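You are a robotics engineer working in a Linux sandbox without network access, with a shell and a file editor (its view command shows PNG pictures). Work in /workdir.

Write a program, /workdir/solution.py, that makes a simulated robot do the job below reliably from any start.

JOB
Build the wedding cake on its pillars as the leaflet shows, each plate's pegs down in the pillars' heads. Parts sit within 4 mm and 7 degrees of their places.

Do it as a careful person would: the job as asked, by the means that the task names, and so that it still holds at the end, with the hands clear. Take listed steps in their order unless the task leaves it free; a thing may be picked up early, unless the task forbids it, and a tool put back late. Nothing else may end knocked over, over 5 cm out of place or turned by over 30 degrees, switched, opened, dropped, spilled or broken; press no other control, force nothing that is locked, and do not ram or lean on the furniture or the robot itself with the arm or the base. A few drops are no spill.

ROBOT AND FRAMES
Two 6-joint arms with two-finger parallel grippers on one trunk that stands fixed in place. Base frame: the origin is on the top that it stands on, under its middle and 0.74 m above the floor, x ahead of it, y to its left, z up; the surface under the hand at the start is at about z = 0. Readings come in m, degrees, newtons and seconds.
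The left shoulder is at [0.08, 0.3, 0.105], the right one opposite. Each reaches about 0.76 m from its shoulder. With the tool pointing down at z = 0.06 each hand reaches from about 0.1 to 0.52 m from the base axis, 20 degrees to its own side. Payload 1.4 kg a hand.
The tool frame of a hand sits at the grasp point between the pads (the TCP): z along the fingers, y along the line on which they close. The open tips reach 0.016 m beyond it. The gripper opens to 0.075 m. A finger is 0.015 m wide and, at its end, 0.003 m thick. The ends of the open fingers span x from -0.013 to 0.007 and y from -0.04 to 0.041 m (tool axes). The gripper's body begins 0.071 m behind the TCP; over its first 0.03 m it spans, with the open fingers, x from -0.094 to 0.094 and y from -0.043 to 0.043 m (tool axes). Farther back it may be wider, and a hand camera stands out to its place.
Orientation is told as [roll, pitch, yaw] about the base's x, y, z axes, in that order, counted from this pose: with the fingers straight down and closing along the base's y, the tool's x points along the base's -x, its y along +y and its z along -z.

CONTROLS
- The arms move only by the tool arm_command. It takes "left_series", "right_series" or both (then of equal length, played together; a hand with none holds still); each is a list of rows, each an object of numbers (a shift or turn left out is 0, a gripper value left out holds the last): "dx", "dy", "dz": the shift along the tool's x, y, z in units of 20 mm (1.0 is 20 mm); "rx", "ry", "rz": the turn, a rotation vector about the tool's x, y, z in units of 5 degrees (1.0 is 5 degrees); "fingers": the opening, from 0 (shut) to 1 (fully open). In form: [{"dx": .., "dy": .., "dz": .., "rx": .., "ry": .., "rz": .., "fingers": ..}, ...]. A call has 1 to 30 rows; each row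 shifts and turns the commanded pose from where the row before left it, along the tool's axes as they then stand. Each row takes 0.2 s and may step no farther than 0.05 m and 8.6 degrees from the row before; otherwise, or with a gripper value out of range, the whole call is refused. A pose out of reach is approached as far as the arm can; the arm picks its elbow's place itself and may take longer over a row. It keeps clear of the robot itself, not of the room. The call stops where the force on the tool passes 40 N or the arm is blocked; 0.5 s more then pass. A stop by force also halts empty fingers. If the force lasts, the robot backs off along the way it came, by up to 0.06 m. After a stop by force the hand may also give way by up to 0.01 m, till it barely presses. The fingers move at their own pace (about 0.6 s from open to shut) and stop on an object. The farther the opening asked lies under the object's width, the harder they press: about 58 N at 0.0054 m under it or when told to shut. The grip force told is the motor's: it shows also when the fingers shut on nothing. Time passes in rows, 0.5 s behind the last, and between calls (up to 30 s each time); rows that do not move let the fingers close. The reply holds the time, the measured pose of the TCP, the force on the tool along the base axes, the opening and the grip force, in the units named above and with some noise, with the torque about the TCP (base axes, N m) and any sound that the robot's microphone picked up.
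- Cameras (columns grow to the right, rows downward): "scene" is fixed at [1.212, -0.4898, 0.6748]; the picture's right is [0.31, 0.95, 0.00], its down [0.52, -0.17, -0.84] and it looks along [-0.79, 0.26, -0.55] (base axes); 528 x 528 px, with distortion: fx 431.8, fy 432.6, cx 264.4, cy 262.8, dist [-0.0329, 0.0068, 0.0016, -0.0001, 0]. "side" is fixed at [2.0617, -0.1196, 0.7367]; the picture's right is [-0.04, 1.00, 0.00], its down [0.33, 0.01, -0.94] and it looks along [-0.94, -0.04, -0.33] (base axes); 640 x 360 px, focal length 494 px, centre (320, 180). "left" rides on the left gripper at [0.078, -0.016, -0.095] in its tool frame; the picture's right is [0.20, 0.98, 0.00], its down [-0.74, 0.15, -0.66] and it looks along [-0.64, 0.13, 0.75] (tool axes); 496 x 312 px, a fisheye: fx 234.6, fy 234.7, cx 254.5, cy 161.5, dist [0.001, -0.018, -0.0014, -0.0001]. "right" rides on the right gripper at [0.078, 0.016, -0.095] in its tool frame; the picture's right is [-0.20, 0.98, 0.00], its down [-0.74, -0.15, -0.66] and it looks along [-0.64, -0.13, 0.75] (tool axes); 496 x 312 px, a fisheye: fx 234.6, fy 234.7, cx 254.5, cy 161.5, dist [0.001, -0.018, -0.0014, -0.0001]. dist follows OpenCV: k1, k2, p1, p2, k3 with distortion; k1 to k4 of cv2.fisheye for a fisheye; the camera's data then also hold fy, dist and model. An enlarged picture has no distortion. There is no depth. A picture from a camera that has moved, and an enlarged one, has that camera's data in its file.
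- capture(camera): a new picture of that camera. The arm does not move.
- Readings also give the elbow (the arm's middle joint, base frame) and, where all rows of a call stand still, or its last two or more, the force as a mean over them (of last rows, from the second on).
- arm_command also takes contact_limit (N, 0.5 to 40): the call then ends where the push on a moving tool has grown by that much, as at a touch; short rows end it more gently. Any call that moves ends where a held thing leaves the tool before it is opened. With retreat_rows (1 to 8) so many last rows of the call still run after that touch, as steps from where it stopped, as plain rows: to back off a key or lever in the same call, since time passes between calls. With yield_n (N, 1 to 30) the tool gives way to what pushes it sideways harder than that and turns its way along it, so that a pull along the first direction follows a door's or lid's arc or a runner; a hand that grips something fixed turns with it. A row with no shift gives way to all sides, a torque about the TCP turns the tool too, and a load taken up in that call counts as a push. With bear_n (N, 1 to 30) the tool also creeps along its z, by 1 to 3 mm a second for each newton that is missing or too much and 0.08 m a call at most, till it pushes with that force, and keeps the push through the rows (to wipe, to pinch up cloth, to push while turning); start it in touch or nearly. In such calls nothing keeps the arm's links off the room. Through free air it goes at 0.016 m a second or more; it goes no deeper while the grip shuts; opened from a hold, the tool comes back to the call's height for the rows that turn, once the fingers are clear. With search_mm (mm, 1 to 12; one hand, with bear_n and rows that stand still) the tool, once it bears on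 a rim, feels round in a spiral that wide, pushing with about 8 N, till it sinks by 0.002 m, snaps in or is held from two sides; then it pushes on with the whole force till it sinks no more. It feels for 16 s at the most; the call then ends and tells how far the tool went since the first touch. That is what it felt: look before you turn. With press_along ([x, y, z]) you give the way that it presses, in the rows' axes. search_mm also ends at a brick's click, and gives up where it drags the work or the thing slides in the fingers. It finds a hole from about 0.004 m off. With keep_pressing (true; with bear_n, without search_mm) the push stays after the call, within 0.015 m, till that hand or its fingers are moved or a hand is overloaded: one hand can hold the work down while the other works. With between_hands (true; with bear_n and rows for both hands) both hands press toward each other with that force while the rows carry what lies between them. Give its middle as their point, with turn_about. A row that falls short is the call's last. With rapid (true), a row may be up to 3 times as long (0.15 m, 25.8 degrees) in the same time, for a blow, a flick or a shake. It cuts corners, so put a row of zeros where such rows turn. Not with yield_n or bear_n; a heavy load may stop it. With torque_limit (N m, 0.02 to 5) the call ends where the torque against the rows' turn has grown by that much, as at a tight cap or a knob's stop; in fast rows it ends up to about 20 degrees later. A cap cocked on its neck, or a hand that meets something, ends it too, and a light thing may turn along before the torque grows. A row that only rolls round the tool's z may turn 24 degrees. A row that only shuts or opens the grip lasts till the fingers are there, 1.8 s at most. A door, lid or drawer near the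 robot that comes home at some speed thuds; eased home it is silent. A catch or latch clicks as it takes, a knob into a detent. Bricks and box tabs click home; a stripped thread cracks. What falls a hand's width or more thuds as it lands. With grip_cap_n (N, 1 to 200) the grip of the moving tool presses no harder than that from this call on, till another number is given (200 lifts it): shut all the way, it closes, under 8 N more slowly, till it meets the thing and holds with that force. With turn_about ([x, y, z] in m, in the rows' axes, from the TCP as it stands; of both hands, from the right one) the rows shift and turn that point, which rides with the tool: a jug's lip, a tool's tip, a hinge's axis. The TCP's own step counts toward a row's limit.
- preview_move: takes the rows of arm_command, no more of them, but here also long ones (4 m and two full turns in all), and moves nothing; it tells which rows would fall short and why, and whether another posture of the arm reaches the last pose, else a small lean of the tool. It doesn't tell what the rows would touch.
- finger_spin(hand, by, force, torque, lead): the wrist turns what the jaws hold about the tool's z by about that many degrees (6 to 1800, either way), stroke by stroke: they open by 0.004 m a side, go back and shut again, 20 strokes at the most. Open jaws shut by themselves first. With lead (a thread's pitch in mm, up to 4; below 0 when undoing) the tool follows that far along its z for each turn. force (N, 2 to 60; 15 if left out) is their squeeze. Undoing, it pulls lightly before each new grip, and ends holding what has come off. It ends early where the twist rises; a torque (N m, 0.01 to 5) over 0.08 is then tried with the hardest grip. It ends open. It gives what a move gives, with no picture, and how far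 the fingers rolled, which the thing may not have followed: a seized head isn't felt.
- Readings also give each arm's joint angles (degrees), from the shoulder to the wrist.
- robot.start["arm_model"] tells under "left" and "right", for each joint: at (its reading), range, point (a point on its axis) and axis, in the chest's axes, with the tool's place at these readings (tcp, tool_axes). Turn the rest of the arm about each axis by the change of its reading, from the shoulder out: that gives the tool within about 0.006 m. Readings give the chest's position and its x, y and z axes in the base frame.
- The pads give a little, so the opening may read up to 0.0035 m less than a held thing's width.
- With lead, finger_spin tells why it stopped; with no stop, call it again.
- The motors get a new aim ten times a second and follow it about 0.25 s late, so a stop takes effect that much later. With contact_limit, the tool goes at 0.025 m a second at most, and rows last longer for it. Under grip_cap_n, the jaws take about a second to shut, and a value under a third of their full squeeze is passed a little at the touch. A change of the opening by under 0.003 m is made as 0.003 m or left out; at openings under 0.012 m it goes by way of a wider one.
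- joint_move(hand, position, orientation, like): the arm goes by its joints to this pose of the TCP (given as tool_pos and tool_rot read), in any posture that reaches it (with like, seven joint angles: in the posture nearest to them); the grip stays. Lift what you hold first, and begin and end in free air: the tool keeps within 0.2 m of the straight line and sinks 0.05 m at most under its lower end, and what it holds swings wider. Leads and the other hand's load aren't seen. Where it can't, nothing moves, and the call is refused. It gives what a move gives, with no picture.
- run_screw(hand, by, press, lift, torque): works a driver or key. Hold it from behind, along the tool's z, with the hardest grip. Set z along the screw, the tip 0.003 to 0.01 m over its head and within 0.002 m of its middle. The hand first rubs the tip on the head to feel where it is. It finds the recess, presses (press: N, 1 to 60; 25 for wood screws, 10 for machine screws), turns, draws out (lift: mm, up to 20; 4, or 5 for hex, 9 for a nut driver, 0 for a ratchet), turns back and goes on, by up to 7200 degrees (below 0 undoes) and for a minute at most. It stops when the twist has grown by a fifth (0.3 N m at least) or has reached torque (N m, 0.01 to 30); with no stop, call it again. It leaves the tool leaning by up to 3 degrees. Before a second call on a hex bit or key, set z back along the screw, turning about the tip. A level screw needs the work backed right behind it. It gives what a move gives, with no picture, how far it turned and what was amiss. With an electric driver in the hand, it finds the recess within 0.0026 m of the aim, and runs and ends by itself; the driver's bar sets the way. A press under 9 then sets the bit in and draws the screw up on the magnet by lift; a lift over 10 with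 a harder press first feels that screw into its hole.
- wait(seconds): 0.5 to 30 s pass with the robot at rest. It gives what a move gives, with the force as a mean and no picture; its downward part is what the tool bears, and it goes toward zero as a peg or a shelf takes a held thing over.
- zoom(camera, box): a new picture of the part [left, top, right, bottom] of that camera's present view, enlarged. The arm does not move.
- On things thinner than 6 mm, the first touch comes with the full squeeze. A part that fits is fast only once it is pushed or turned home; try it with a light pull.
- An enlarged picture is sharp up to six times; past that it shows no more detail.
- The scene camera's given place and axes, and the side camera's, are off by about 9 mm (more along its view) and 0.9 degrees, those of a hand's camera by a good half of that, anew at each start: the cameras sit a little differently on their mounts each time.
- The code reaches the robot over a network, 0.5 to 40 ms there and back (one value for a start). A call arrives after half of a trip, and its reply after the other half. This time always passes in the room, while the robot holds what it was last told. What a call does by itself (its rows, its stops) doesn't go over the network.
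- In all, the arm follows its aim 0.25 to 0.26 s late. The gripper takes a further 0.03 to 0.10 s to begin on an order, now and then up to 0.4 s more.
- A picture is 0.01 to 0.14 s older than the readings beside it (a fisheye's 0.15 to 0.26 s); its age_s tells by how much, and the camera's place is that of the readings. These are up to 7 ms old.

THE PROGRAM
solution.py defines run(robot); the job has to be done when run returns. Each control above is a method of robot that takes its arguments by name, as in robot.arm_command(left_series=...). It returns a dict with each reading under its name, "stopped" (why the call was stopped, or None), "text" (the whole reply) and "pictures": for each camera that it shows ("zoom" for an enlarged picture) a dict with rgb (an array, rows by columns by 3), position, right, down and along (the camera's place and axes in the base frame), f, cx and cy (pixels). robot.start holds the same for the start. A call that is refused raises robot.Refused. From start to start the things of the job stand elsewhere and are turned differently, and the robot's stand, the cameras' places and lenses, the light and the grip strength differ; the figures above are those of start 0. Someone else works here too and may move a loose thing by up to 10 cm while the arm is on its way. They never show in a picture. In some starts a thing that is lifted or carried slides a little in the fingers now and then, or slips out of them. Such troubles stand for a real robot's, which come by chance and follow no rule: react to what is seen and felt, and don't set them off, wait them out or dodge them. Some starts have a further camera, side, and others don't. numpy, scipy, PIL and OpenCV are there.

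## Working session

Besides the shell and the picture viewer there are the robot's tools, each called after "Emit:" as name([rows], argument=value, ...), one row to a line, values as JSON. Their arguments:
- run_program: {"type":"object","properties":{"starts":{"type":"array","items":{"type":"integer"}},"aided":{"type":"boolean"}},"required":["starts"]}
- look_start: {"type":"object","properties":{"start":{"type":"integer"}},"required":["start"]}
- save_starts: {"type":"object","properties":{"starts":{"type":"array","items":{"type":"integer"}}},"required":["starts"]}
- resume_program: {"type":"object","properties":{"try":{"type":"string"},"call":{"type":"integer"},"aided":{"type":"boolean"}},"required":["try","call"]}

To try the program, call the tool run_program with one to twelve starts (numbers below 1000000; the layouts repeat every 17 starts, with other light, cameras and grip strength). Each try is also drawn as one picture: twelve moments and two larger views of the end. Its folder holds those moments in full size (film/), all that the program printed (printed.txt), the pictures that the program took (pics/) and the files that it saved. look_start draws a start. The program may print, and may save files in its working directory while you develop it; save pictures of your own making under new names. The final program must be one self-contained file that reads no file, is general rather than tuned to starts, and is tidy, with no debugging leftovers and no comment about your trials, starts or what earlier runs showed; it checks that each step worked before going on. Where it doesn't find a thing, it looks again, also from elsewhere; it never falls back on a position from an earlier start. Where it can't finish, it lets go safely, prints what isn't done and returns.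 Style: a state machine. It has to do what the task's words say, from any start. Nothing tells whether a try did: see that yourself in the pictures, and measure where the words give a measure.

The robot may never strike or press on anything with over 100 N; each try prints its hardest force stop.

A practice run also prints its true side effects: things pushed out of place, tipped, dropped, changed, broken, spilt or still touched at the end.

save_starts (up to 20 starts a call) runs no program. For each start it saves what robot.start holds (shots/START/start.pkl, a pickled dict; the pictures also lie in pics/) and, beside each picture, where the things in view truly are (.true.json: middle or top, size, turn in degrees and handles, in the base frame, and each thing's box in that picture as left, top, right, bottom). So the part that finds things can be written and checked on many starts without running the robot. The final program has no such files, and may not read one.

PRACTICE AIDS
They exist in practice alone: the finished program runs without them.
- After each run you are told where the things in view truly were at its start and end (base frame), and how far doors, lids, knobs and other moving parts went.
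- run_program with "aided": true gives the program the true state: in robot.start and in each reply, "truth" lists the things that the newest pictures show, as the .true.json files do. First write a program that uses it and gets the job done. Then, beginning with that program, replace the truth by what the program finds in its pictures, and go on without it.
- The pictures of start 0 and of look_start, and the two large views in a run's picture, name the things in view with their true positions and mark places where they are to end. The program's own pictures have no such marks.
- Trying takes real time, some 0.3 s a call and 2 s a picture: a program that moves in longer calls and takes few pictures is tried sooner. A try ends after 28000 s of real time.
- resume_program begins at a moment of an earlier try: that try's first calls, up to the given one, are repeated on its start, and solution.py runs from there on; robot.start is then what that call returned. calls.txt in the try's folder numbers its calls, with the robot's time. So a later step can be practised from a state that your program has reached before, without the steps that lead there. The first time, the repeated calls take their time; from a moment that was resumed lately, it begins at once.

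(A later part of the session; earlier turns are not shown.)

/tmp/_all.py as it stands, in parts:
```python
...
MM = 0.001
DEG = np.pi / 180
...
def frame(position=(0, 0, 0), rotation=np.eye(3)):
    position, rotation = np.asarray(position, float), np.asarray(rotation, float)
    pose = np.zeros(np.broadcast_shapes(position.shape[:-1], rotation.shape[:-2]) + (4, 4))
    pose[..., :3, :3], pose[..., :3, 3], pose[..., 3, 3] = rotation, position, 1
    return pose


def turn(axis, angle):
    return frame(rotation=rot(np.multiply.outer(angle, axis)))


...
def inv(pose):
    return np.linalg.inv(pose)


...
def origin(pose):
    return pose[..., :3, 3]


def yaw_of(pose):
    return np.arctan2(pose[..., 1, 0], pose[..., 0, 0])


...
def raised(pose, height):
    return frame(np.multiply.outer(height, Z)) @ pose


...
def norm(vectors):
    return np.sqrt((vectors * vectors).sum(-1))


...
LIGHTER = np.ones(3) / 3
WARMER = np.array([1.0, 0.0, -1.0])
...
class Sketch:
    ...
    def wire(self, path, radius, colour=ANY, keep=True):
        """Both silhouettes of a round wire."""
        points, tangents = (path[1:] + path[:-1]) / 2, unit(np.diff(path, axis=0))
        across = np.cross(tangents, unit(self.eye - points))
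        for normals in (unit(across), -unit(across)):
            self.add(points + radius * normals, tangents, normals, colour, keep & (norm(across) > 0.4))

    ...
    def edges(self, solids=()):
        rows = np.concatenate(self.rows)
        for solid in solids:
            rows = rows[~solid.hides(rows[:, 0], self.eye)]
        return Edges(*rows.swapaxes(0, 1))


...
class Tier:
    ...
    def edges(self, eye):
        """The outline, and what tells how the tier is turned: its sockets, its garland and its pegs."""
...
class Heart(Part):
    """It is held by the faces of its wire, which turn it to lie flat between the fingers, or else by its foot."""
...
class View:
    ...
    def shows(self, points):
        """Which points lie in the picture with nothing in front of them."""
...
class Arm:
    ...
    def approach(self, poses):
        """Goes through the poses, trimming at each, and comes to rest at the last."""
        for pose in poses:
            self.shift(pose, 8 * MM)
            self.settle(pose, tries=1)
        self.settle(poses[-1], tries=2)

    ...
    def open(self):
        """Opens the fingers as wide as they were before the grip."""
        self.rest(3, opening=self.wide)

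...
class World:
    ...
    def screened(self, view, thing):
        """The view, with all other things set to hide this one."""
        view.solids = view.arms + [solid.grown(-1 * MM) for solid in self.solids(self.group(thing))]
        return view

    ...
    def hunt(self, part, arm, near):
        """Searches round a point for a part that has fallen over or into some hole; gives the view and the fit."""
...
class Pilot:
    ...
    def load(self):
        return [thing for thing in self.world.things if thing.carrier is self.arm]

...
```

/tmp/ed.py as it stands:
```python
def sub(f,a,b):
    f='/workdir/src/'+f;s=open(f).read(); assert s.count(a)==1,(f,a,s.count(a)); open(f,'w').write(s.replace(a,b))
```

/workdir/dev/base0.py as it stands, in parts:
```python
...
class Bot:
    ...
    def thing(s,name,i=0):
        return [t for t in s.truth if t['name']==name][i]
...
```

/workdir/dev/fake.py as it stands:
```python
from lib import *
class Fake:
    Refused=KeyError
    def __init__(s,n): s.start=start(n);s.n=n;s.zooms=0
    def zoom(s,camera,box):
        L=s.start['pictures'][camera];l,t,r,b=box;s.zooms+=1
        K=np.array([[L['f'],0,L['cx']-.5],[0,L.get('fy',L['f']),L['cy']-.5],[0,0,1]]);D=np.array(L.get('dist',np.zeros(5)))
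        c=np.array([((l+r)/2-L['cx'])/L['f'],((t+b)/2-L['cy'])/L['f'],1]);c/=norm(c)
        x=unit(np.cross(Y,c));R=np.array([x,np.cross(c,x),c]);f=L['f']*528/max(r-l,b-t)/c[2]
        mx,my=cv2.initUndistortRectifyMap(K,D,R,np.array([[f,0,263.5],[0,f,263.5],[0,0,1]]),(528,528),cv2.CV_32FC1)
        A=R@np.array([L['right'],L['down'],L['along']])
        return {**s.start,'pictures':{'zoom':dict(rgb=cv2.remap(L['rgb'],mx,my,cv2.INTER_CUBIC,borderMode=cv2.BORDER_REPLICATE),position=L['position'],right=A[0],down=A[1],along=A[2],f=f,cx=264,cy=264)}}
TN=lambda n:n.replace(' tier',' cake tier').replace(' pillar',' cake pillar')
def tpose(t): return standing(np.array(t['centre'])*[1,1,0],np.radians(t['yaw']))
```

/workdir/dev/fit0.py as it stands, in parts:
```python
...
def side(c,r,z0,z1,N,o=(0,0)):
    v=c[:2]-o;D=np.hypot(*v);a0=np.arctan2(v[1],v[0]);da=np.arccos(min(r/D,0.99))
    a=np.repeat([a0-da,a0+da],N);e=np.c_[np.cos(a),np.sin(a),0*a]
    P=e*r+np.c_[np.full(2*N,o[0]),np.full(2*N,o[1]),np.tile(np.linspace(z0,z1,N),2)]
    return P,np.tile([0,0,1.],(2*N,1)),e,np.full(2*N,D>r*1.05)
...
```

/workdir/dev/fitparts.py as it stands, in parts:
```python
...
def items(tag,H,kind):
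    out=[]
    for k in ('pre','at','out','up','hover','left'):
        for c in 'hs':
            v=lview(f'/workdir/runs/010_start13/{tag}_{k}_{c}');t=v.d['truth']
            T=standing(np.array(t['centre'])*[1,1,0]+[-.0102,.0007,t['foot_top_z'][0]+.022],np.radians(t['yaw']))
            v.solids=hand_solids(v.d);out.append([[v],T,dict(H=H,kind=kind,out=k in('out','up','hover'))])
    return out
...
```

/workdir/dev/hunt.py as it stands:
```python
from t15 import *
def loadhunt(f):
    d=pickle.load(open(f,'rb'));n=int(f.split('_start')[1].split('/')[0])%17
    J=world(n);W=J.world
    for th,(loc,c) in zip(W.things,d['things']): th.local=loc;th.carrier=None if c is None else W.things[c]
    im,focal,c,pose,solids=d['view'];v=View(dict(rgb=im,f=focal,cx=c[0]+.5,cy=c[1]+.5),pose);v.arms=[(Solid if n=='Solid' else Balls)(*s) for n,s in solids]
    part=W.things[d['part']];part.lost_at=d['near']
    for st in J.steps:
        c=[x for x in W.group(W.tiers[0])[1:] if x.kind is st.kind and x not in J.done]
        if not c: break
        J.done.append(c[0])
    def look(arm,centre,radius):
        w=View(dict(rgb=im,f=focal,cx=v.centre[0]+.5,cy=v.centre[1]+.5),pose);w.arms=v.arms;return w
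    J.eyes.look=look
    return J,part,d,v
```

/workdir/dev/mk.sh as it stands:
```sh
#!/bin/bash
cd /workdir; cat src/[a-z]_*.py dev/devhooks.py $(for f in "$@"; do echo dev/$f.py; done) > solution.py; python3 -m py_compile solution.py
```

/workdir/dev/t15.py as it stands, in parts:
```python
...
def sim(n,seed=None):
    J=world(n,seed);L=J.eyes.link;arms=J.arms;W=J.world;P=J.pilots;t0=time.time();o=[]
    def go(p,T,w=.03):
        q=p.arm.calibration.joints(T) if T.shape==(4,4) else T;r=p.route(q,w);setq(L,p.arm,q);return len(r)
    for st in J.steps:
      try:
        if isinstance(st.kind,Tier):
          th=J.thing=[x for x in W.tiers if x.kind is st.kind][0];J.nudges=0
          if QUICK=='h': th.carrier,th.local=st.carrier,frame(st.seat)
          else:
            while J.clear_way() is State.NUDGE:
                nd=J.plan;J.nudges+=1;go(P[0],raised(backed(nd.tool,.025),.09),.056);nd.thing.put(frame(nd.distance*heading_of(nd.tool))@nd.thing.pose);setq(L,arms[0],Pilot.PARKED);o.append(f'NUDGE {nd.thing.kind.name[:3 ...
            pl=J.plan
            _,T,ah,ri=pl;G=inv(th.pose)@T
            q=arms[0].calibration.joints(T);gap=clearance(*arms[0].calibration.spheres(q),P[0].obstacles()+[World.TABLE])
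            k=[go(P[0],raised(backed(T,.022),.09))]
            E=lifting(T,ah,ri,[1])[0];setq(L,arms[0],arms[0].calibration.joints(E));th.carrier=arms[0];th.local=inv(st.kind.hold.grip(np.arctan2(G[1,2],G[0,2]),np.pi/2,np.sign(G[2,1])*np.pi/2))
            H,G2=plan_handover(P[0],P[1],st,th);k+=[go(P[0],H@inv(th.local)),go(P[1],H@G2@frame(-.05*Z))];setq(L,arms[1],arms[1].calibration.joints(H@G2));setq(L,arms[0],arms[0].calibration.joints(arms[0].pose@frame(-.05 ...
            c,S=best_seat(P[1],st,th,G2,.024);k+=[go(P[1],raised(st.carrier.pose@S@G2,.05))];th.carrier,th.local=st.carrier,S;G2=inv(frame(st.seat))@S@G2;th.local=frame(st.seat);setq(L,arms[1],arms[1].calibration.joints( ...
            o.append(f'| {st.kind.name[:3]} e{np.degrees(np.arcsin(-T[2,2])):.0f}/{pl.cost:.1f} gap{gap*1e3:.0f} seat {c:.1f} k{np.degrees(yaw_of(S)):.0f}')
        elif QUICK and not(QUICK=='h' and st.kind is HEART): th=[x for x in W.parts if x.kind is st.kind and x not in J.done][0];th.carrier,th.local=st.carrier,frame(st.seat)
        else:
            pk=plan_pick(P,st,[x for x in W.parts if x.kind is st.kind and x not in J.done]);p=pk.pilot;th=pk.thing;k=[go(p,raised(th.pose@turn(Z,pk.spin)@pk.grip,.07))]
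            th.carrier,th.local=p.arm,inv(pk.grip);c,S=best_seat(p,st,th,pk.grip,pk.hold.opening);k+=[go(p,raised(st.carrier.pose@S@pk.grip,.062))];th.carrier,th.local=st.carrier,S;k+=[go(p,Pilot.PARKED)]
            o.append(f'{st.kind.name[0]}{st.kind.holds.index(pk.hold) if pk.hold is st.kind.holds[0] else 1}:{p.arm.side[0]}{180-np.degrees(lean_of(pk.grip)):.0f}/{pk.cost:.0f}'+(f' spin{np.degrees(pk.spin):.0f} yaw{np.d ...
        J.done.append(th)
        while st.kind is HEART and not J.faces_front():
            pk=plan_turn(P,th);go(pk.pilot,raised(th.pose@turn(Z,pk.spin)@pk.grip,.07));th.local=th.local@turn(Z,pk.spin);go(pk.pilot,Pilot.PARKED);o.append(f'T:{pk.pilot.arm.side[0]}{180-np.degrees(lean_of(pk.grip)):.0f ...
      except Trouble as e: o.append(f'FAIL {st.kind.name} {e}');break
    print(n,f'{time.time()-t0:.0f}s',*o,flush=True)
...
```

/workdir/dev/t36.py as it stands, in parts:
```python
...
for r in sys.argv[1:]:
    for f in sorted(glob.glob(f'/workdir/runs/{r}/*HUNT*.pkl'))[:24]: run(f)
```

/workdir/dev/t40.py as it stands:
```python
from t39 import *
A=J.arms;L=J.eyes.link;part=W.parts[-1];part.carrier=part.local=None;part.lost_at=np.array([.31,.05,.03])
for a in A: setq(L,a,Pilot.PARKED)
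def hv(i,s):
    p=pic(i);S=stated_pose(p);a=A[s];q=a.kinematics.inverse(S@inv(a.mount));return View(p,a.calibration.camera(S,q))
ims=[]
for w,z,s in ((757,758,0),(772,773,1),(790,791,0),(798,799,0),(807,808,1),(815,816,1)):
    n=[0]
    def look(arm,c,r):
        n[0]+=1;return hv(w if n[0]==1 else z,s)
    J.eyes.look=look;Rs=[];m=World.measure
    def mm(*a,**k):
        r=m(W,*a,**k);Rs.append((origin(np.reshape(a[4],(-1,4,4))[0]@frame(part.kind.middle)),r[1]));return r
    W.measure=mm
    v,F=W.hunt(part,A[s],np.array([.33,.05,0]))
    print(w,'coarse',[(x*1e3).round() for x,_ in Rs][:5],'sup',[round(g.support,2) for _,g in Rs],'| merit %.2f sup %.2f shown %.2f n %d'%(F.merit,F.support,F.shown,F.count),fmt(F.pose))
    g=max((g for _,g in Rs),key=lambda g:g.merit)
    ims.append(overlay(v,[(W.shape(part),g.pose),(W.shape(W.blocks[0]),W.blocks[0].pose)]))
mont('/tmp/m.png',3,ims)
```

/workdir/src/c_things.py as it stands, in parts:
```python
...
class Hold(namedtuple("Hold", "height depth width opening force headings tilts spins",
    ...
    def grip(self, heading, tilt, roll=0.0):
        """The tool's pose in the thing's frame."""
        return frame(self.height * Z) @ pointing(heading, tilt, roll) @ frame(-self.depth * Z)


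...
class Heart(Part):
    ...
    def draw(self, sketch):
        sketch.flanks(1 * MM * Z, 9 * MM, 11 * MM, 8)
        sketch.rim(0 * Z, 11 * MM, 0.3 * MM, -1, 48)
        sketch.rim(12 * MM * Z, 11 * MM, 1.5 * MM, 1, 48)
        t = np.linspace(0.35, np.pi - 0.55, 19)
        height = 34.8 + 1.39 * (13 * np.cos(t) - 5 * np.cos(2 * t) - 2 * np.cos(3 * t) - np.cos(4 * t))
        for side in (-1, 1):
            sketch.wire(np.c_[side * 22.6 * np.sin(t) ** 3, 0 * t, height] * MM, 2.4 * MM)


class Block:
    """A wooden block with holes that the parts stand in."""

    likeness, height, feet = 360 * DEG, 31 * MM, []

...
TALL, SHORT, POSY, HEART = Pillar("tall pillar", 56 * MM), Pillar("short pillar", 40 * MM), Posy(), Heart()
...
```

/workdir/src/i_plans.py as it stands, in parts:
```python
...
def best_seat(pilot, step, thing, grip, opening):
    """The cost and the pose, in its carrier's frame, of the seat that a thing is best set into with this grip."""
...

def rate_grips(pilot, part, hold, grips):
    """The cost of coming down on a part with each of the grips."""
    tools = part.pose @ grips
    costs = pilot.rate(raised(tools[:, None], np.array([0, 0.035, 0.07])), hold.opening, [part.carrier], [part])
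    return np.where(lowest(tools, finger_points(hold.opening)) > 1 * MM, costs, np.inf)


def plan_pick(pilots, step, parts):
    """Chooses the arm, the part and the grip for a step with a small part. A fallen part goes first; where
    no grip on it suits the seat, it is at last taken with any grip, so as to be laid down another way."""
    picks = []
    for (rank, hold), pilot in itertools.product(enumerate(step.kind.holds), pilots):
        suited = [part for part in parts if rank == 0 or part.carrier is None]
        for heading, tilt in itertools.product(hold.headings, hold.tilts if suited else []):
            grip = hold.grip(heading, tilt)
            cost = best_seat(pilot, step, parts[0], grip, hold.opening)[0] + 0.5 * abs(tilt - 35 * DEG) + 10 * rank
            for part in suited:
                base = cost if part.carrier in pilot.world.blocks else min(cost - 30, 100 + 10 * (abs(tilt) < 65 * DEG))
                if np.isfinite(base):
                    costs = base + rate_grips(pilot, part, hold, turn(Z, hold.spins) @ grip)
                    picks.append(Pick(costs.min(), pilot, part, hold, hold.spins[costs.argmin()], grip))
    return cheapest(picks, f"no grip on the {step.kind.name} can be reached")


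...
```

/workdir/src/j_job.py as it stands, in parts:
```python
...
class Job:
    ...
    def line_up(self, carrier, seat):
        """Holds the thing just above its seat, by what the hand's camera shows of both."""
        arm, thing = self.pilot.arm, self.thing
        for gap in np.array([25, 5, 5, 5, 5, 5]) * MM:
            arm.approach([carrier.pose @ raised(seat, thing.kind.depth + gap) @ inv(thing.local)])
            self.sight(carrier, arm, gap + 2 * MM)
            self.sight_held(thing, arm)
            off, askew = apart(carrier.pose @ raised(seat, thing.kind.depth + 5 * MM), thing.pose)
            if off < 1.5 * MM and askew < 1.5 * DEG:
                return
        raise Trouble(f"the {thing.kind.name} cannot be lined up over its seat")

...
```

```bash
cd /workdir/dev; cat > t42.py <<'E'
from hunt import *
import glob,sys
variants={'any':lambda s,e:s.edges(e),'warm':lambda s,e:(lambda E:E._replace(colours=E.colours-WARMER))(s.edges(e)),'warm.5':lambda s,e:(lambda E:E._replace(colours=E.colours-.6*WARMER-.4*LIGHTER))(s.edges(e))}
def run(f):
    d=pickle.load(open(f,'rb'));T=[t for t in d['truth'] if 'heart' in t['name']]
    if not T: return
    t=T[0];c=np.array(t['centre'])
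    if np.abs(c-d['near'])[:2].max()>.11: return
    J,part,d,v=loadhunt(f);W=J.world;o=[]
    W.screened(v,part)
    if not v.shows(c[None]+.005*Z)[0]: return
    for k,fn in variants.items():
        Heart.outline=fn;R=[]
        W.best_match=lambda p,a,sp,spr,starts:R.extend(origin(np.reshape(s,(-1,4,4))[0]@frame(p.kind.middle)) for s in starts)
        W.hunt(part,J.arms[0],d['near']);e=[int(norm(x-c)*1e3) for x in R[-4:]];o.append(f'{k} {e}')
    print(f[14:],'tilt',t['tilt'],'z',c[2],*o,flush=True)
for r in sys.argv[1:]:
    for f in sorted(glob.glob(f'/workdir/runs/{r}/*HUNT*.pkl'))[:60]: run(f)
E
(timeout 550 python3 t42.py '023_*' 022_start77 > /tmp/a.txt 2>&1 &); timeout 550 python3 t42.py 022_start79 022_start70 '018_*'  > /tmp/b.txt 2>&1; cat /tmp/a.txt /tmp/b.txt
```

```text
023_start70/298_HUNT_right.pkl tilt 102 z 0.009 any [22, 198, 175, 173] warm [22, 115, 105, 34] warm.5 [22, 115, 102, 102]
023_start70/303_HUNT_right.pkl tilt 102 z 0.009 any [185, 21, 197, 173] warm [22, 52, 30, 105] warm.5 [22, 52, 105, 102]
023_start70/308_HUNT_left.pkl tilt 102 z 0.009 any [22, 158, 121, 144] warm [22, 38, 100, 136] warm.5 [22, 134, 108, 134]
023_start70/313_HUNT_left.pkl tilt 102 z 0.009 any [298, 287, 22, 275] warm [22, 152, 33, 128] warm.5 [22, 134, 128, 28]
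023_start77/209_HUNT_right.pkl tilt 0 z 0.289 any [48, 219, 217, 6] warm [10, 292, 163, 108] warm.5 [293, 161, 296, 108]
023_start77/215_HUNT_right.pkl tilt 0 z 0.289 any [36, 2, 155, 48] warm [16, 49, 35, 16] warm.5 [299, 162, 301, 295]
023_start77/221_HUNT_left.pkl tilt 0 z 0.289 any [302, 290, 165, 23] warm [7, 20, 219, 219] warm.5 [293, 69, 292, 297]
022_start79/176_HUNT_right.pkl tilt 102 z 0.009 any [21, 152, 152, 152] warm [19, 22, 38, 38] warm.5 [19, 22, 38, 45]
022_start79/181_HUNT_right.pkl tilt 102 z 0.009 any [15, 149, 146, 144] warm [15, 24, 12, 22] warm.5 [15, 24, 12, 22]
022_start79/186_HUNT_left.pkl tilt 102 z 0.009 any [130, 120, 24, 118] warm [19, 8, 21, 28] warm.5 [17, 21, 26, 8]
022_start79/260_HUNT_scene.pkl tilt 102 z 0.009 any [19, 109, 171, 160] warm [19, 36, 20, 36] warm.5 [19, 36, 36, 14]
022_start79/346_HUNT_right.pkl tilt 102 z 0.009 any [22, 119, 133, 111] warm [22, 47, 40, 39] warm.5 [22, 47, 40, 39]
022_start79/351_HUNT_scene.pkl tilt 102 z 0.009 any [21, 114, 118, 16] warm [21, 36, 16, 12] warm.5 [21, 36, 12, 16]
```

```bash
cd /workdir; python3 - <<'E'
exec(open('/tmp/ed.py').read())
sub('c_things.py','''            sketch.wire(np.c_[side * 22.6 * np.sin(t) ** 3, 0 * t, height] * MM, 2.4 * MM)
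''','''            sketch.wire(np.c_[side * 22.6 * np.sin(t) ** 3, 0 * t, height] * MM, 2.4 * MM)

    def outline(self, eye):
        """Its edges, with gold on their inner side."""
        edges = self.edges(eye)
        return edges._replace(colours=edges.colours - WARMER)
''')
sub('i_plans.py','''def rate_grips(pilot, part, hold, grips):''','''def rate_seating(pilot, step, part, grip, opening):
    """The cost of the best seat, and more where it would suffer if the part sat a little askew in the fingers."""
    cost = best_seat(pilot, step, part, grip, opening)[0]
    if np.isfinite(cost):
        worst = max(best_seat(pilot, step, part, grip @ turn(Y, swing), opening)[0] for swing in (-4 * DEG, 4 * DEG))
        cost += np.clip((worst - cost) / 2, 0, 6)
    return cost


def rate_grips(pilot, part, hold, grips):''')
sub('i_plans.py',"cost = best_seat(pilot, step, parts[0], grip, hold.opening)[0] + 0.5","cost = rate_seating(pilot, step, parts[0], grip, hold.opening) + 0.5")
sub('j_job.py','''        for gap in np.array([25, 5, 5, 5, 5, 5]) * MM:
            arm.approach([carrier.pose @ raised(seat, thing.kind.depth + gap) @ inv(thing.local)])
''','''        gaps, allowances = np.array([25, 5, 5, 5, 5, 5]) * MM, (1.5, 1.5, 1.5, 2, 2.5, 3)
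        for gap, allowed in zip(gaps, np.minimum(allowances, 1.5 if isinstance(thing.kind, Tier) else 3)):
            arm.approach([carrier.pose @ raised(seat, thing.kind.depth + gap) @ inv(thing.local)])
''')
sub('j_job.py',"if off < 1.5 * MM and askew < 1.5 * DEG:","if off < allowed * MM and askew < allowed * DEG:")
E
cd dev; time python3 t40.py | cut -c1-20,130-; python3 - <<'E'
s=open('t15.py').read()
s=s.replace("""+(f' spin{np.degrees(pk.spin):.0f} yaw{np.degrees(yaw_of(S)):.0f}' if st.kind is HEART else ''))""","""+(f' spin{np.degrees(pk.spin):.0f} yaw{np.degrees(yaw_of(S)):.0f} pert{pert}' if st.kind is HEART else ''))""")
s=s.replace("th.carrier,th.local=p.arm,inv(pk.grip);","th.carrier,th.local=p.arm,inv(pk.grip);pert=[float(round(best_seat(p,st,th,pk.grip@turn(Y,a*DEG),pk.hold.opening)[0],1)) for a in (-12,-8,-4,0,4,8,12)] if st.kind is HEART else 0;")
open('t15.py','w').write(s)
E
(Q=h python3 t15.py 0 1 2 3 4 5 6 7 8 > /tmp/a.txt 2>&1 &) ; Q=h python3 t15.py 9 10 11 12 13 14 15 16 > /tmp/b.txt 2>&1; sleep 10; cat /tmp/a.txt /tmp/b.txt
```

```text
757 coarse [array([2p.float64(0.62), np.float64(0.54), np.float64(0.15)] | merit 0.54 sup 0.54 shown 0.77 n 97 [341.5  81.5  11.5] yaw -38.1 lean 78.35
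772 coarse [array([3loat64(0.63), np.float64(1.0), np.float64(0.32), np.float64(0.24)] | merit 0.63 sup 0.63 shown 0.80 n 133 [311.2  64.9  11.8] yaw 131.4 lean 103.24
790 coarse [array([3loat64(0.56), np.float64(0.34), np.float64(0.22), np.float64(0.34)] | merit 0.56 sup 0.56 shown 0.93 n 154 [310.9  64.4   6.9] yaw 129.8 lean 103.55
798 coarse [array([2loat64(0.64), np.float64(0.66), np.float64(0.72), np.float64(0.65)] | merit 0.66 sup 0.66 shown 0.90 n 148 [309.6  64.9  12.5] yaw 130.6 lean 100.89
807 coarse [array([3loat64(0.67), np.float64(0.13), np.float64(0.7), np.float64(0.35)] | merit 0.67 sup 0.67 shown 0.80 n 132 [310.2  65.6  13.6] yaw 129.9 lean 101.14
815 coarse [array([35 lean 101.79
0 2s h0:r55/8 spin-20 yaw-130 pert[5.7, 5.7, 5.7, 5.7, 6.0, 8.4, inf] T:l85/3 -25 T:l75/2 -25
1 2s h0:r55/8 spin-20 yaw-130 pert[5.7, 5.7, 5.7, 5.8, 6.9, 8.3, inf] T:l75/3 -25 T:l75/2 -25
2 2s h0:r55/8 spin-15 yaw-130 pert[3.9, 4.4, 5.6, 5.6, 5.8, 8.5, inf] T:l85/3 -25 T:l75/2 -25
3 2s h0:r55/8 spin-15 yaw-130 pert[5.7, 5.7, 5.7, 5.7, 6.0, 8.2, inf] T:l85/3 -25 T:l75/2 -25
4 3s h0:r65/7 spin-20 yaw-160 pert[3.8, 3.8, 3.8, 3.8, 3.8, 4.5, 5.6] T:l85/2 -20
5 2s h0:r55/8 spin-20 yaw-130 pert[4.0, 4.8, 5.6, 5.6, 5.8, 7.3, inf] T:r75/3 -25 T:l85/2 -25
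6 2s h0:r55/8 spin-20 yaw-130 pert[5.7, 5.7, 5.7, 5.7, 6.2, 8.4, inf] T:l85/3 -25 T:l75/2 -25
7 3s h0:r65/7 spin-20 yaw-160 pert[3.8, 3.8, 3.8, 3.8, 4.0, 5.1, 5.6] T:l85/2 -20
8 3s h0:r55/8 spin-20 yaw-130 pert[4.1, 5.6, 5.6, 5.6, 5.8, 8.3, inf] T:l85/3 -25 T:l85/2 -25
9 4s h0:r55/9 spin-20 yaw-130 pert[5.7, 5.7, 5.7, 5.8, 7.7, inf, inf] T:l85/3 -25 T:l75/2 -25
10 3s h0:r55/8 spin-20 yaw-130 pert[5.1, 5.7, 5.7, 5.7, 6.0, 8.3, inf] T:l85/3 -25 T:l75/2 -25
11 2s h0:r55/8 spin-20 yaw-130 pert[5.0, 5.7, 5.7, 5.7, 6.3, inf, inf] T:l85/3 -25 T:l75/2 -25
12 2s h0:r55/8 spin-20 yaw-130 pert[5.7, 5.7, 5.7, 5.7, 6.0, 8.2, inf] T:l85/3 -25 T:l75/2 -25
13 3s h0:r55/8 spin-20 yaw-130 pert[5.7, 5.7, 5.7, 5.7, 6.6, 9.2, inf] T:l75/3 -25 T:l75/2 -25
14 3s h0:r55/8 spin-20 yaw-130 pert[3.9, 4.6, 5.6, 5.6, 5.8, 8.8, inf] T:l85/3 -25 T:l75/2 -25
15 3s h0:r55/8 spin-20 yaw-130 pert[4.6, 5.7, 5.6, 5.6, 5.9, 8.2, inf] T:l85/3 -25 T:l85/2 -25
16 3s h0:r55/8 spin-20 yaw-130 pert[5.7, 5.7, 5.7, 5.7, 6.8, inf, inf] T:l75/3 -25 T:l75/2 -25
real	1m7.409s
user	1m1.022s
sys	0m4.351s
```

```bash
cd /workdir; python3 - <<'E'
import re
s=open('dev/inject.py').read()
s=re.sub(r"_SC=\{.*\}\n","_SC={14:{9:('stow',)},12:{9:('down',)},3:{9:('drop',.4)},4:{2:('drop',.5),8:('miss',)},0:{0:('drop',.3),6:('drop',.6)}}\n",s,count=1)
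open('dev/inject.py','w').write(s)
E
grep -n "_SC=" dev/inject.py; dev/mk.sh trace inject; cd dev; python3 t15.py 5 & cd /workdir/dev; python3 t15.py 16; wait
```

```text
3:_SC={14:{9:('stow',)},12:{9:('down',)},3:{9:('drop',.4)},4:{2:('drop',.5),8:('miss',)},0:{0:('drop',.3),6:('drop',.6)}}
16 39s r0:l40/3 t0:r30/3 t0:r30/3 t0:r30/3 | mid e30/5.5 gap10 seat 2.3 k0 s0:r40/3 s0:r40/3 s0:r40/3 | top e30/7.3 gap7 seat 2.5 k120 h0:r55/8 spin-20 yaw-130 pert[5.7, 5.7, 5.7, 5.7, 6.8, inf, inf] T:l75/3 -25 T:l75/2 -25
5 42s r0:r30/3 t0:r30/3 t0:r30/3 t0:r30/3 | mid e25/5.9 gap8 seat 2.7 k120 s0:r40/3 s0:r40/3 s0:r40/3 NUDGE top 7.8 0.07 h-15.0 | top e30/5.5 gap17 seat 2.5 k120 h0:r55/8 spin-20 yaw-130 pert[4.0, 4.8, 5.6, 5.6, 5.8, 7.3, inf] T:r75/3 -25 T:l85/2 -25
```

Emit:
run_program(starts=[99,97,88,89,85], aided=true)

```text
start 99: the program ran to its end; ended at 892 s after 809 calls; force stops 0; side effects: none; picture: runs/026_start99/film.png
truly, at the start (base frame, m): bottom cake tier middle [0.374, -0.116, 0.036], turned 144.0 degrees; middle cake tier middle [0.616, -0.281, 0.034], turned 131.0 degrees; top cake tier middle [0.456, -0.402, 0.031], turned 123.0 degrees; tall cake pillar middle [0.265, 0.059, 0.048], turned -44.0 degrees; tall cake pillar middle [0.222, 0.1, 0.048], turned -44.0 degrees; tall cake pillar middle [0.178, 0.142, 0.048], turned -44.0 degrees; short cake pillar middle [0.307, 0.102, 0.04], turned -44.0 degrees; short cake pillar middle [0.263, 0.144, 0.04], turned -44.0 degrees; short cake pillar middle [0.22, 0.185, 0.04], turned -44.0 degrees; rose posy middle [0.185, 0.021, 0.04], turned -27.0 degrees; heart topper middle [0.105, 0.061, 0.048], turned 153.0 degrees; pillar block middle [0.242, 0.122, 0.016],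 turned 136.0 degrees; leaflet middle [0.297, -0.611, 0.133], turned 131.0 degrees; trimmings block middle [0.145, 0.041, 0.016], turned 153.0 degrees
truly, at the end (base frame, m): bottom cake tier middle [0.374, -0.116, 0.036], turned 144.0 degrees; middle cake tier middle [0.373, -0.115, 0.15], turned 143.0 degrees; top cake tier middle [0.372, -0.114, 0.242], turned -97.0 degrees; tall cake pillar middle [0.429, -0.122, 0.089], turned -95.0 degrees; tall cake pillar middle [0.341, -0.159, 0.089], turned -87.0 degrees; tall cake pillar middle [0.352, -0.065, 0.089], turned -64.0 degrees; short cake pillar middle [0.353, -0.142, 0.192], turned -78.0 degrees; short cake pillar middle [0.407, -0.118, 0.192], turned -88.0 degrees; rose posy middle [0.374, -0.116, 0.081], turned -17.0 degrees; heart topper middle [0.373, -0.114, 0.289], turned -36.0 degrees; pillar block middle [0.242, 0.122, 0.016], turned 136.0 degrees
Trouble in SEAT: injected stow.
The cake is built.

start 97: the program ran to its end; ended at 914 s after 797 calls; force stops 0; side effects: none; picture: runs/026_start97/film.png
truly, at the start (base frame, m): bottom cake tier middle [0.343, -0.127, 0.036], turned 140.0 degrees; middle cake tier middle [0.583, -0.271, 0.034], turned 132.0 degrees; top cake tier middle [0.378, -0.421, 0.031], turned 131.0 degrees; tall cake pillar middle [0.266, 0.052, 0.048], turned -36.0 degrees; tall cake pillar middle [0.218, 0.088, 0.048], turned -36.0 degrees; tall cake pillar middle [0.169, 0.123, 0.048], turned -36.0 degrees; short cake pillar middle [0.301, 0.101, 0.04], turned -36.0 degrees; short cake pillar middle [0.253, 0.136, 0.04], turned -36.0 degrees; short cake pillar middle [0.205, 0.172, 0.04], turned -36.0 degrees; rose posy middle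 [0.158, -0.026, 0.04], turned -59.0 degrees; heart topper middle [0.112, 0.052, 0.048], turned 121.0 degrees; pillar block middle [0.235, 0.112, 0.016], turned 144.0 degrees; leaflet middle [0.286, -0.641, 0.133], turned 136.0 degrees; trimmings block middle [0.135, 0.013, 0.016], turned 121.0 degrees
truly, at the end (base frame, m): bottom cake tier middle [0.343, -0.127, 0.036], turned 140.0 degrees; middle cake tier middle [0.343, -0.126, 0.15], turned 140.0 degrees; top cake tier middle [0.342, -0.126, 0.242], turned -99.0 degrees; tall cake pillar middle [0.307, -0.169, 0.089], turned -70.0 degrees; tall cake pillar middle [0.397, -0.136, 0.089], turned -81.0 degrees; tall cake pillar middle [0.325, -0.075, 0.089], turned -61.0 degrees; short cake pillar middle [0.321, -0.153, 0.192], turned -71.0 degrees; short cake pillar middle [0.376, -0.132, 0.192], turned -82.0 degrees; short cake pillar middle [0.331, -0.094, 0.192], turned -77.0 degrees; rose posy middle [0.343, -0.127, 0.081], turned -101.0 degrees; heart topper middle [0.343, -0.126, 0.289], turned 139.0 degrees
Trouble in SEAT: injected set down.
The cake is built.

start 88: the program ran to its end; ended at 962 s after 857 calls; force stops 0; side effects: none; picture: runs/026_start88/film.png
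truly, at the start (base frame, m): bottom cake tier middle [0.351, -0.162, 0.036], turned 135.0 degrees; middle cake tier middle [0.604, -0.277, 0.034], turned 132.0 degrees; top cake tier middle [0.458, -0.389, 0.031], turned 130.0 degrees; tall cake pillar middle [0.264, 0.035, 0.048], turned -38.0 degrees; tall cake pillar middle [0.217, 0.072, 0.048], turned -38.0 degrees; tall cake pillar middle [0.169, 0.109, 0.048], turned -38.0 degrees; short cake pillar middle [0.301, 0.083, 0.04], turned -38.0 degrees; short cake pillar middle [0.253, 0.12, 0.04], turned -38.0 degrees; short cake pillar middle [0.206, 0.156, 0.04], turned -38.0 degrees; rose posy middle [0.144, -0.016, 0.04], turned -65.0 degrees; heart topper middle [0.105, 0.066, 0.048], turned 115.0 degrees; pillar block middle [0.235, 0.096, 0.016], turned 142.0 degrees; leaflet middle [0.398, -0.591, 0.133], turned 134.0 degrees; trimmings block middle [0.124, 0.025, 0.016], turned 115.0 degrees
truly, at the end (base frame, m): bottom cake tier middle [0.351, -0.162, 0.036], turned 135.0 degrees; middle cake tier middle [0.352, -0.162, 0.15], turned 135.0 degrees; top cake tier middle [0.352, -0.161, 0.242], turned -105.0 degrees; tall cake pillar middle [0.405, -0.176, 0.089], turned -86.0 degrees; tall cake pillar middle [0.337, -0.109, 0.089], turned -34.0 degrees; tall cake pillar middle [0.312, -0.201, 0.089], turned -85.0 degrees; short cake pillar middle [0.385, -0.171, 0.192], turned -75.0 degrees; short cake pillar middle [0.328, -0.185, 0.192], turned -77.0 degrees; short cake pillar middle [0.343, -0.129, 0.192], turned -81.0 degrees; rose posy middle [0.351, -0.162, 0.081], turned -115.0 degrees; heart topper middle [0.353, -0.161, 0.289], turned 135.0 degrees; leaflet middle [0.398, -0.591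, 0.133], turned 134.0 degrees
Trouble in SEAT: injected drop.
Trouble in SEAT: a pose is out of the left arm's reach.
The cake is built.

start 89: the program ran to its end; ended at 1012 s after 862 calls; force stops 0; side effects: none; picture: runs/026_start89/film.png
truly, at the start (base frame, m): bottom cake tier middle [0.404, -0.15, 0.036], turned 146.0 degrees; middle cake tier middle [0.646, -0.333, 0.034], turned 135.0 degrees; top cake tier middle [0.476, -0.414, 0.031], turned 136.0 degrees; tall cake pillar middle [0.258, 0.009, 0.048], turned -53.0 degrees; tall cake pillar middle [0.222, 0.057, 0.048], turned -53.0 degrees; tall cake pillar middle [0.185, 0.105, 0.048], turned -53.0 degrees; short cake pillar middle [0.306, 0.046, 0.04], turned -53.0 degrees; short cake pillar middle [0.269, 0.093, 0.04], turned -53.0 degrees; short cake pillar middle [0.233, 0.141, 0.04], turned -53.0 degrees; rose posy middle [0.193, -0.081, 0.04], turned -29.0 degrees; heart topper middle [0.114, -0.037, 0.048], turned 151.0 degrees; leaflet middle [0.292, -0.536, 0.133], turned 121.0 degrees; pillar block middle [0.245, 0.075, 0.016], turned 127.0 degrees; trimmings block middle [0.154, -0.059, 0.016], turned 151.0 degrees
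truly, at the end (base frame, m): bottom cake tier middle [0.404, -0.15, 0.036], turned 146.0 degrees; middle cake tier middle [0.402, -0.151, 0.15], turned 147.0 degrees; top cake tier middle [0.402, -0.152, 0.242], turned -93.0 degrees; tall cake pillar middle [0.372, -0.196, 0.089], turned -95.0 degrees; tall cake pillar middle [0.379, -0.101, 0.089], turned -87.0 degrees; tall cake pillar middle [0.459, -0.154, 0.089], turned -100.0 degrees; short cake pillar middle [0.388, -0.12, 0.192], turned -91.0 degrees; short cake pillar middle [0.437, -0.153, 0.192], turned -100.0 degrees; short cake pillar middle [0.384, -0.179, 0.192], turned -103.0 degrees; rose posy middle [0.403, -0.15, 0.081], turned -64.0 degrees; heart topper middle [0.402, -0.152, 0.289], turned -34.0 degrees; leaflet middle [0.292, -0.536, 0.133], turned 121.0 degrees
Trouble in SEAT: injected drop.
Trouble in SEAT: the tall pillar's seat cannot be reached with this grip.
The cake is built.

start 85: the program ran to its end; ended at 1289 s after 725 calls; force stops 0; side effects: none; picture: runs/026_start85/film.png
truly, at the start (base frame, m): bottom cake tier middle [0.376, -0.157, 0.036], turned 133.0 degrees; middle cake tier middle [0.599, -0.284, 0.034], turned 138.0 degrees; top cake tier middle [0.46, -0.392, 0.031], turned 131.0 degrees; tall cake pillar middle [0.278, -0.017, 0.048], turned -48.0 degrees; tall cake pillar middle [0.238, 0.028, 0.048], turned -48.0 degrees; tall cake pillar middle [0.198, 0.073, 0.048], turned -48.0 degrees; short cake pillar middle [0.323, 0.023, 0.04], turned -48.0 degrees; short cake pillar middle [0.283, 0.068, 0.04], turned -48.0 degrees; short cake pillar middle [0.243, 0.113, 0.04], turned -48.0 degrees; rose posy middle [0.198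, -0.094, 0.04], turned -41.0 degrees; heart topper middle [0.13, -0.035, 0.048], turned 139.0 degrees; pillar block middle [0.261, 0.048, 0.016], turned 132.0 degrees; leaflet middle [0.388, -0.636, 0.133], turned 147.0 degrees; trimmings block middle [0.164, -0.065, 0.016], turned 139.0 degrees
truly, at the end (base frame, m): bottom cake tier middle [0.379, -0.157, 0.036], turned 133.0 degrees; middle cake tier middle [0.599, -0.284, 0.034], turned 138.0 degrees; top cake tier middle [0.46, -0.392, 0.031], turned 131.0 degrees; tall cake pillar middle [0.278, -0.017, 0.048], turned -48.0 degrees; tall cake pillar middle [0.238, 0.028, 0.048], turned -48.0 degrees; tall cake pillar middle [0.198, 0.073, 0.048], turned -48.0 degrees; short cake pillar middle [0.323, 0.023, 0.04], turned -48.0 degrees; short cake pillar middle [0.283, 0.068, 0.04], turned -48.0 degrees; short cake pillar middle [0.243, 0.113, 0.04], turned -48.0 degrees; rose posy middle [0.236, -0.113, 0.022], turned -13.0 degrees; heart topper middle [0.129, -0.035, 0.048], turned 138.0 degrees
Trouble in SEAT: injected drop.
Trouble in PICK: no grip on the rose posy can be reached.
Trouble in PICK: the fingers did not close on the rose posy.
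Trouble in PICK: the rose posy is not where it was.
Trouble in PICK: the fingers did not close on the rose posy.
Trouble in PICK: no grip on the rose posy can be reached.
Trouble in PICK: no grip on the rose posy can be reached.
Trouble in PICK: no grip on the rose posy can be reached.
Trouble in PICK: no grip on the rose posy can be reached.
Trouble in PICK: no grip on the rose posy can be reached.
Trouble in PICK: the rose posy is not where it was.
Not done: rose posy, tall pillar, tall pillar, tall pillar, middle tier, short pillar, short pillar, short pillar, top tier, heart topper.
```

```bash
cd /workdir/runs/026_start85; grep -E "TROUBLE|PICK|INJECT|hunt merit 0.[6-9]|## truth|_pick_" log.txt | cut -c1-200 | head -70; ls *TROUBLE* | head -40
```

```text
    PICK right 3.1 hold (0.031, 0) spin 280.0 tilt 30.0 loose False
   040_pick_trimmings_block_right s=0.64 n=253 sh=0.80 [138.6 -69.6   0.9] yaw 139.2 lean 2.10 d [0.6 1.  0.9] [ 1.89 -0.92  0.69] TRUE [-26.  -6.  20.] yaw 139.0 tilt 0 
   041_pick_trimmings_block_right s=0.58 n=236 sh=0.69 [140.  -68.9   0.8] yaw 139.3 lean 2.71 d [ 1.4  0.7 -0.1] [ 0.62 -0.09  0.1 ] TRUE [-25.  -5.  20.] yaw 139.0 tilt 0 
   042_pick_rose_posy_right s=0.74 n=65 sh=1.00 [ 173.2 -100.   100.3] yaw 59.5 lean 1.56 d [-0.1 -0.7 -0.7] [-2.77  2.72  0.04] TRUE [-26.  -5.  -0.] yaw -42.0 tilt 0 inhand [16.6 -0.3 26.9]
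   INJECT drop at [ 225.7 -106.4  112.9] yaw 48.8 lean 1.35
!! TROUBLE seat injected drop
    hunt merit 0.8 [ 219.6 -104.7   14.6] yaw -21.4 lean 65.33
!! TROUBLE pick no grip on the rose posy can be reached
    PICK left 102.2 hold (0.031, 0.004) spin 260.0 tilt 105.0 loose True
   200_pick_rose_posy_left s=0.57 n=54 sh=0.76 [ 210.6 -121.7   17.8] yaw 86.9 lean 76.52 d [  0.4 -12.6  -4.2] [ 0.23 12.67  2.2 ] TRUE [-24. -13.   4.] yaw -20.0 tilt 64 
   201_pick_rose_posy_left s=0.47 n=58 sh=0.82 [ 204.2 -128.8   20.8] yaw 79.0 lean 79.11 d [-2.4 -7.8 -1.5] [ 1.99  2.35 -7.8 ] TRUE [-31. -22.   6.] yaw -20.0 tilt 64 
   ## truth moved rose posy (array([ 0.243, -0.109,  0.016]), -20.0) -> [ 0.235 -0.111  0.02 ] -14.0 tilt 81 t 599.9
!! TROUBLE pick the fingers did not close on the rose posy
    PICK right 106.1 hold (-0.01, 0.009000000000000001) spin 270.0 tilt 85.0 loose True
   230_pick_rose_posy_right s=0.49 n=61 sh=0.86 [ 245.  -120.2   14.3] yaw 150.0 lean 91.18 d [33.9  7.   2.7] [-11.82   4.43 -21.69] TRUE [16.  0. -7.] yaw -15.0 tilt 90 
   231_pick_rose_posy_right s=0.40 n=40 sh=0.56 [ 251.6 -115.8   17.1] yaw 138.7 lean 89.11 d [6.6 4.4 2.8] [  1.85  -0.98 -11.35] TRUE [24.  4. -4.] yaw -15.0 tilt 90 
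!! TROUBLE pick the rose posy is not where it was
    hunt merit 0.63 [ 191.8 -112.6   29.1] yaw 48.5 lean 80.92
    PICK right -3.9 hold (0.031, 0.004) spin 310.0 tilt 75.0 loose True
   255_pick_rose_posy_right s=0.50 n=28 sh=0.39 [ 186.8 -121.1   25.5] yaw 48.9 lean 77.66 d [-5.  -8.4 -3.5] [-2.16 -2.45  0.38] TRUE [-40. -14.   6.] yaw -15.0 tilt 90 
   256_pick_rose_posy_right s=0.71 n=41 sh=0.58 [ 186.4 -122.6   26.5] yaw 48.2 lean 71.67 d [-0.4 -1.5  1. ] [-3.83 -4.61 -0.65] TRUE [-41. -15.   8.] yaw -15.0 tilt 90 
!! TROUBLE pick the fingers did not close on the rose posy
    hunt merit 0.6 [ 68.5 -19.   11.7] yaw -129.5 lean 50.23
    hunt merit 0.76 [ 211.3 -108.8   27.1] yaw -21.4 lean 70.79
!! TROUBLE pick no grip on the rose posy can be reached
    hunt merit 0.73 [ 211.4 -108.2   24.5] yaw -20.5 lean 66.63
!! TROUBLE pick no grip on the rose posy can be reached
    hunt merit 0.78 [ 211.  -107.7   26.9] yaw -21.9 lean 65.94
!! TROUBLE pick no grip on the rose posy can be reached
    hunt merit 0.78 [ 210.8 -107.9   26.8] yaw -22.0 lean 65.66
!! TROUBLE pick no grip on the rose posy can be reached
    hunt merit 0.65 [ 211.4 -108.5   25.3] yaw -20.6 lean 66.17
!! TROUBLE pick no grip on the rose posy can be reached
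    hunt merit 0.77 [ 210.9 -107.6   28.7] yaw -22.5 lean 65.11
    PICK right -13.0 hold (0.031, 0.004) spin 80.0 tilt 45.0 loose True
   431_pick_rose_posy_right s=0.67 n=9 sh=1.00 [ 209.3 -118.3   15.4] yaw -24.1 lean 64.92 d [ -0.1 -12.8 -19.8] [-0.46 -0.61 -1.59] TRUE [-30. -12.  -3.] yaw -13.0 tilt 90 
!! TROUBLE pick the rose posy is not where it was
043_TROUBLE_scene.jpg
044_TROUBLE_left.jpg
045_TROUBLE_right.jpg
108_TROUBLE_scene.jpg
109_TROUBLE_left.jpg
110_TROUBLE_right.jpg
202_TROUBLE_scene.jpg
203_TROUBLE_left.jpg
204_TROUBLE_right.jpg
232_TROUBLE_scene.jpg
233_TROUBLE_left.jpg
234_TROUBLE_right.jpg
257_TROUBLE_scene.jpg
258_TROUBLE_left.jpg
259_TROUBLE_right.jpg
350_TROUBLE_scene.jpg
351_TROUBLE_left.jpg
352_TROUBLE_right.jpg
362_TROUBLE_scene.jpg
363_TROUBLE_left.jpg
364_TROUBLE_right.jpg
376_TROUBLE_scene.jpg
377_TROUBLE_left.jpg
378_TROUBLE_right.jpg
390_TROUBLE_scene.jpg
391_TROUBLE_left.jpg
392_TROUBLE_right.jpg
417_TROUBLE_scene.jpg
418_TROUBLE_left.jpg
419_TROUBLE_right.jpg
432_TROUBLE_scene.jpg
433_TROUBLE_left.jpg
434_TROUBLE_right.jpg
```

View /workdir/runs/026_start85/film.png

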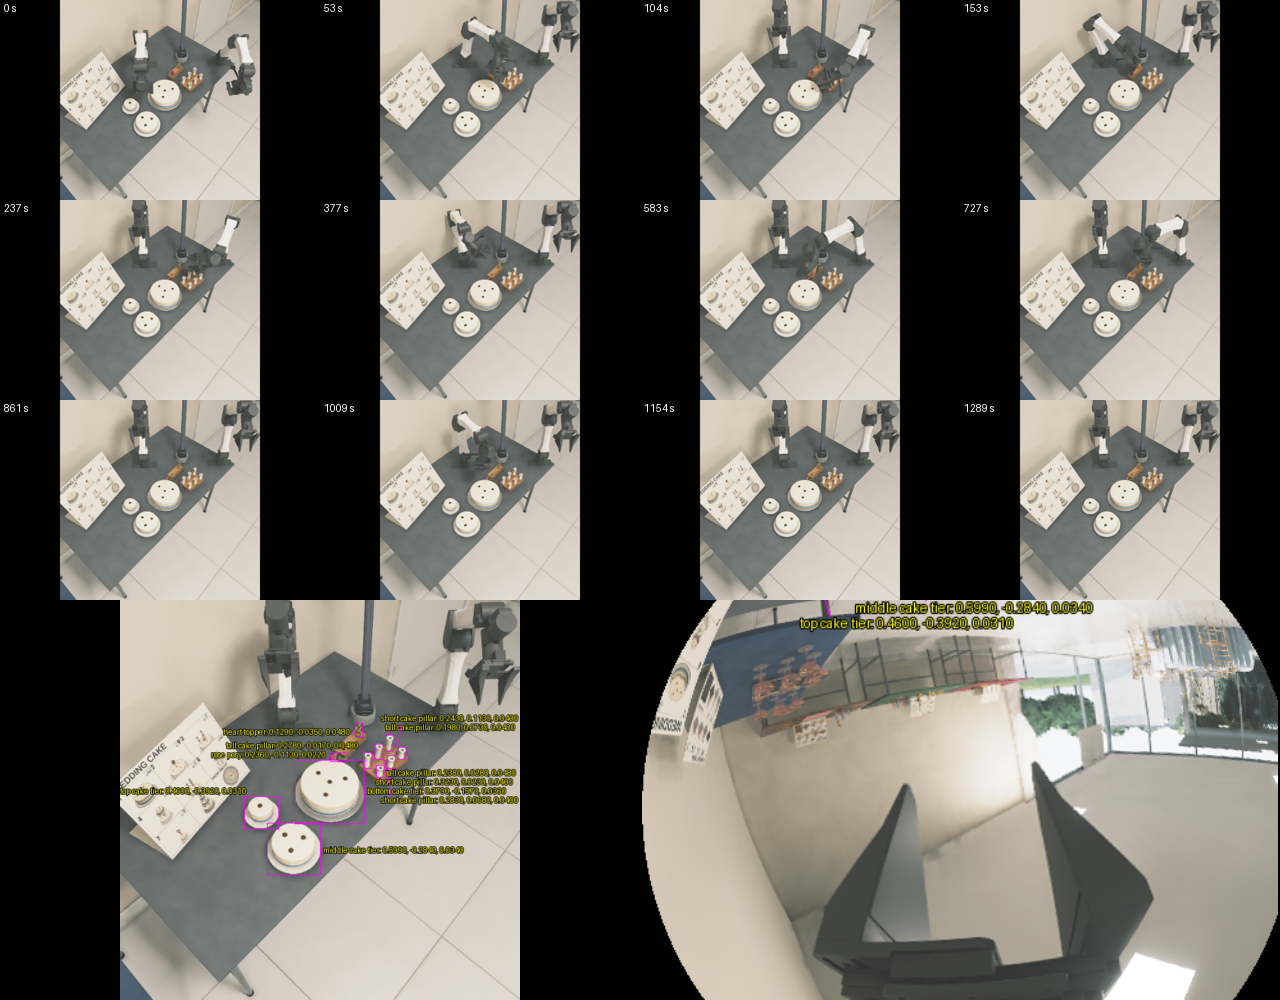

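```bash
cd /workdir; awk 'length>120{print FILENAME":"FNR": "$0}' src/*.py; sed -n '/def hunt/,/def measure_held/p' src/g_world.py; sed -n '/def line_up/,/def insert/p' src/j_job.py
```

```text
src/g_world.py:242:         for place in search(view, lambda at: view.facing(part.kind.outline, at), poses, np.r_[[0 * Z], shifts], step, 4):
    def hunt(self, part, arm, near):
        """Searches round a point for a part that has fallen over or into some hole; gives the view and the fit."""
        view = self.view(part, arm, near, 0.14)
        near, step, solids = near * [1, 1, 0], 4 * MM, [self.TABLE] + self.solids()
        levels = {0} | {round(solid.rims()[:, 2].max(), 3) for base in self.bases() for solid in base.solids()}
        shifts = np.concatenate([lattice(0.12, step, X, Y) + level * Z for level in levels])
        shifts = shifts[np.abs(clearance((near + shifts)[:, None], 0, solids)) < 2 * MM]
        shifts = shifts[view.shows(near + shifts + 12 * MM * Z)]
        holes = [base.pose @ frame(socket) for base, socket in self.free_holes(part)]
        starts = [hole @ turn(Z, np.arange(0, 180, 15) * DEG if part.kind.symmetry else 0) for hole in holes
                  if norm(origin(hole)[:2] - near[:2]) < 50 * MM]
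        poses = np.concatenate(standing(near, np.arange(0, 360, 15) * DEG)[:, None] @ part.kind.rests)
        turned = np.concatenate(turn(Z, np.arange(0, 360, 6) * DEG)[:, None] @ part.kind.rests)[:, :3, :3]
        for place in search(view, lambda at: view.facing(part.kind.outline, at), poses, np.r_[[0 * Z], shifts], step, 4):
            starts.append(frame(origin(place @ frame(part.kind.middle)), turned) @ frame(-part.kind.middle))
        return self.best_match(part, arm, 2 * step, FALLEN, starts)

    def measure_held(self, thing, arm):
    def line_up(self, carrier, seat):
        """Holds the thing just above its seat, by what the hand's camera shows of both."""
        arm, thing = self.pilot.arm, self.thing
        gaps, allowances = np.array([25, 5, 5, 5, 5, 5]) * MM, (1.5, 1.5, 1.5, 2, 2.5, 3)
        for gap, allowed in zip(gaps, np.minimum(allowances, 1.5 if isinstance(thing.kind, Tier) else 3)):
            arm.approach([carrier.pose @ raised(seat, thing.kind.depth + gap) @ inv(thing.local)])
            self.sight(carrier, arm, gap + 2 * MM)
            self.sight_held(thing, arm)
            off, askew = apart(carrier.pose @ raised(seat, thing.kind.depth + 5 * MM), thing.pose)
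            if off < allowed * MM and askew < allowed * DEG:
                return
        raise Trouble(f"the {thing.kind.name} cannot be lined up over its seat")

    def insert(self, carrier, seat):
```

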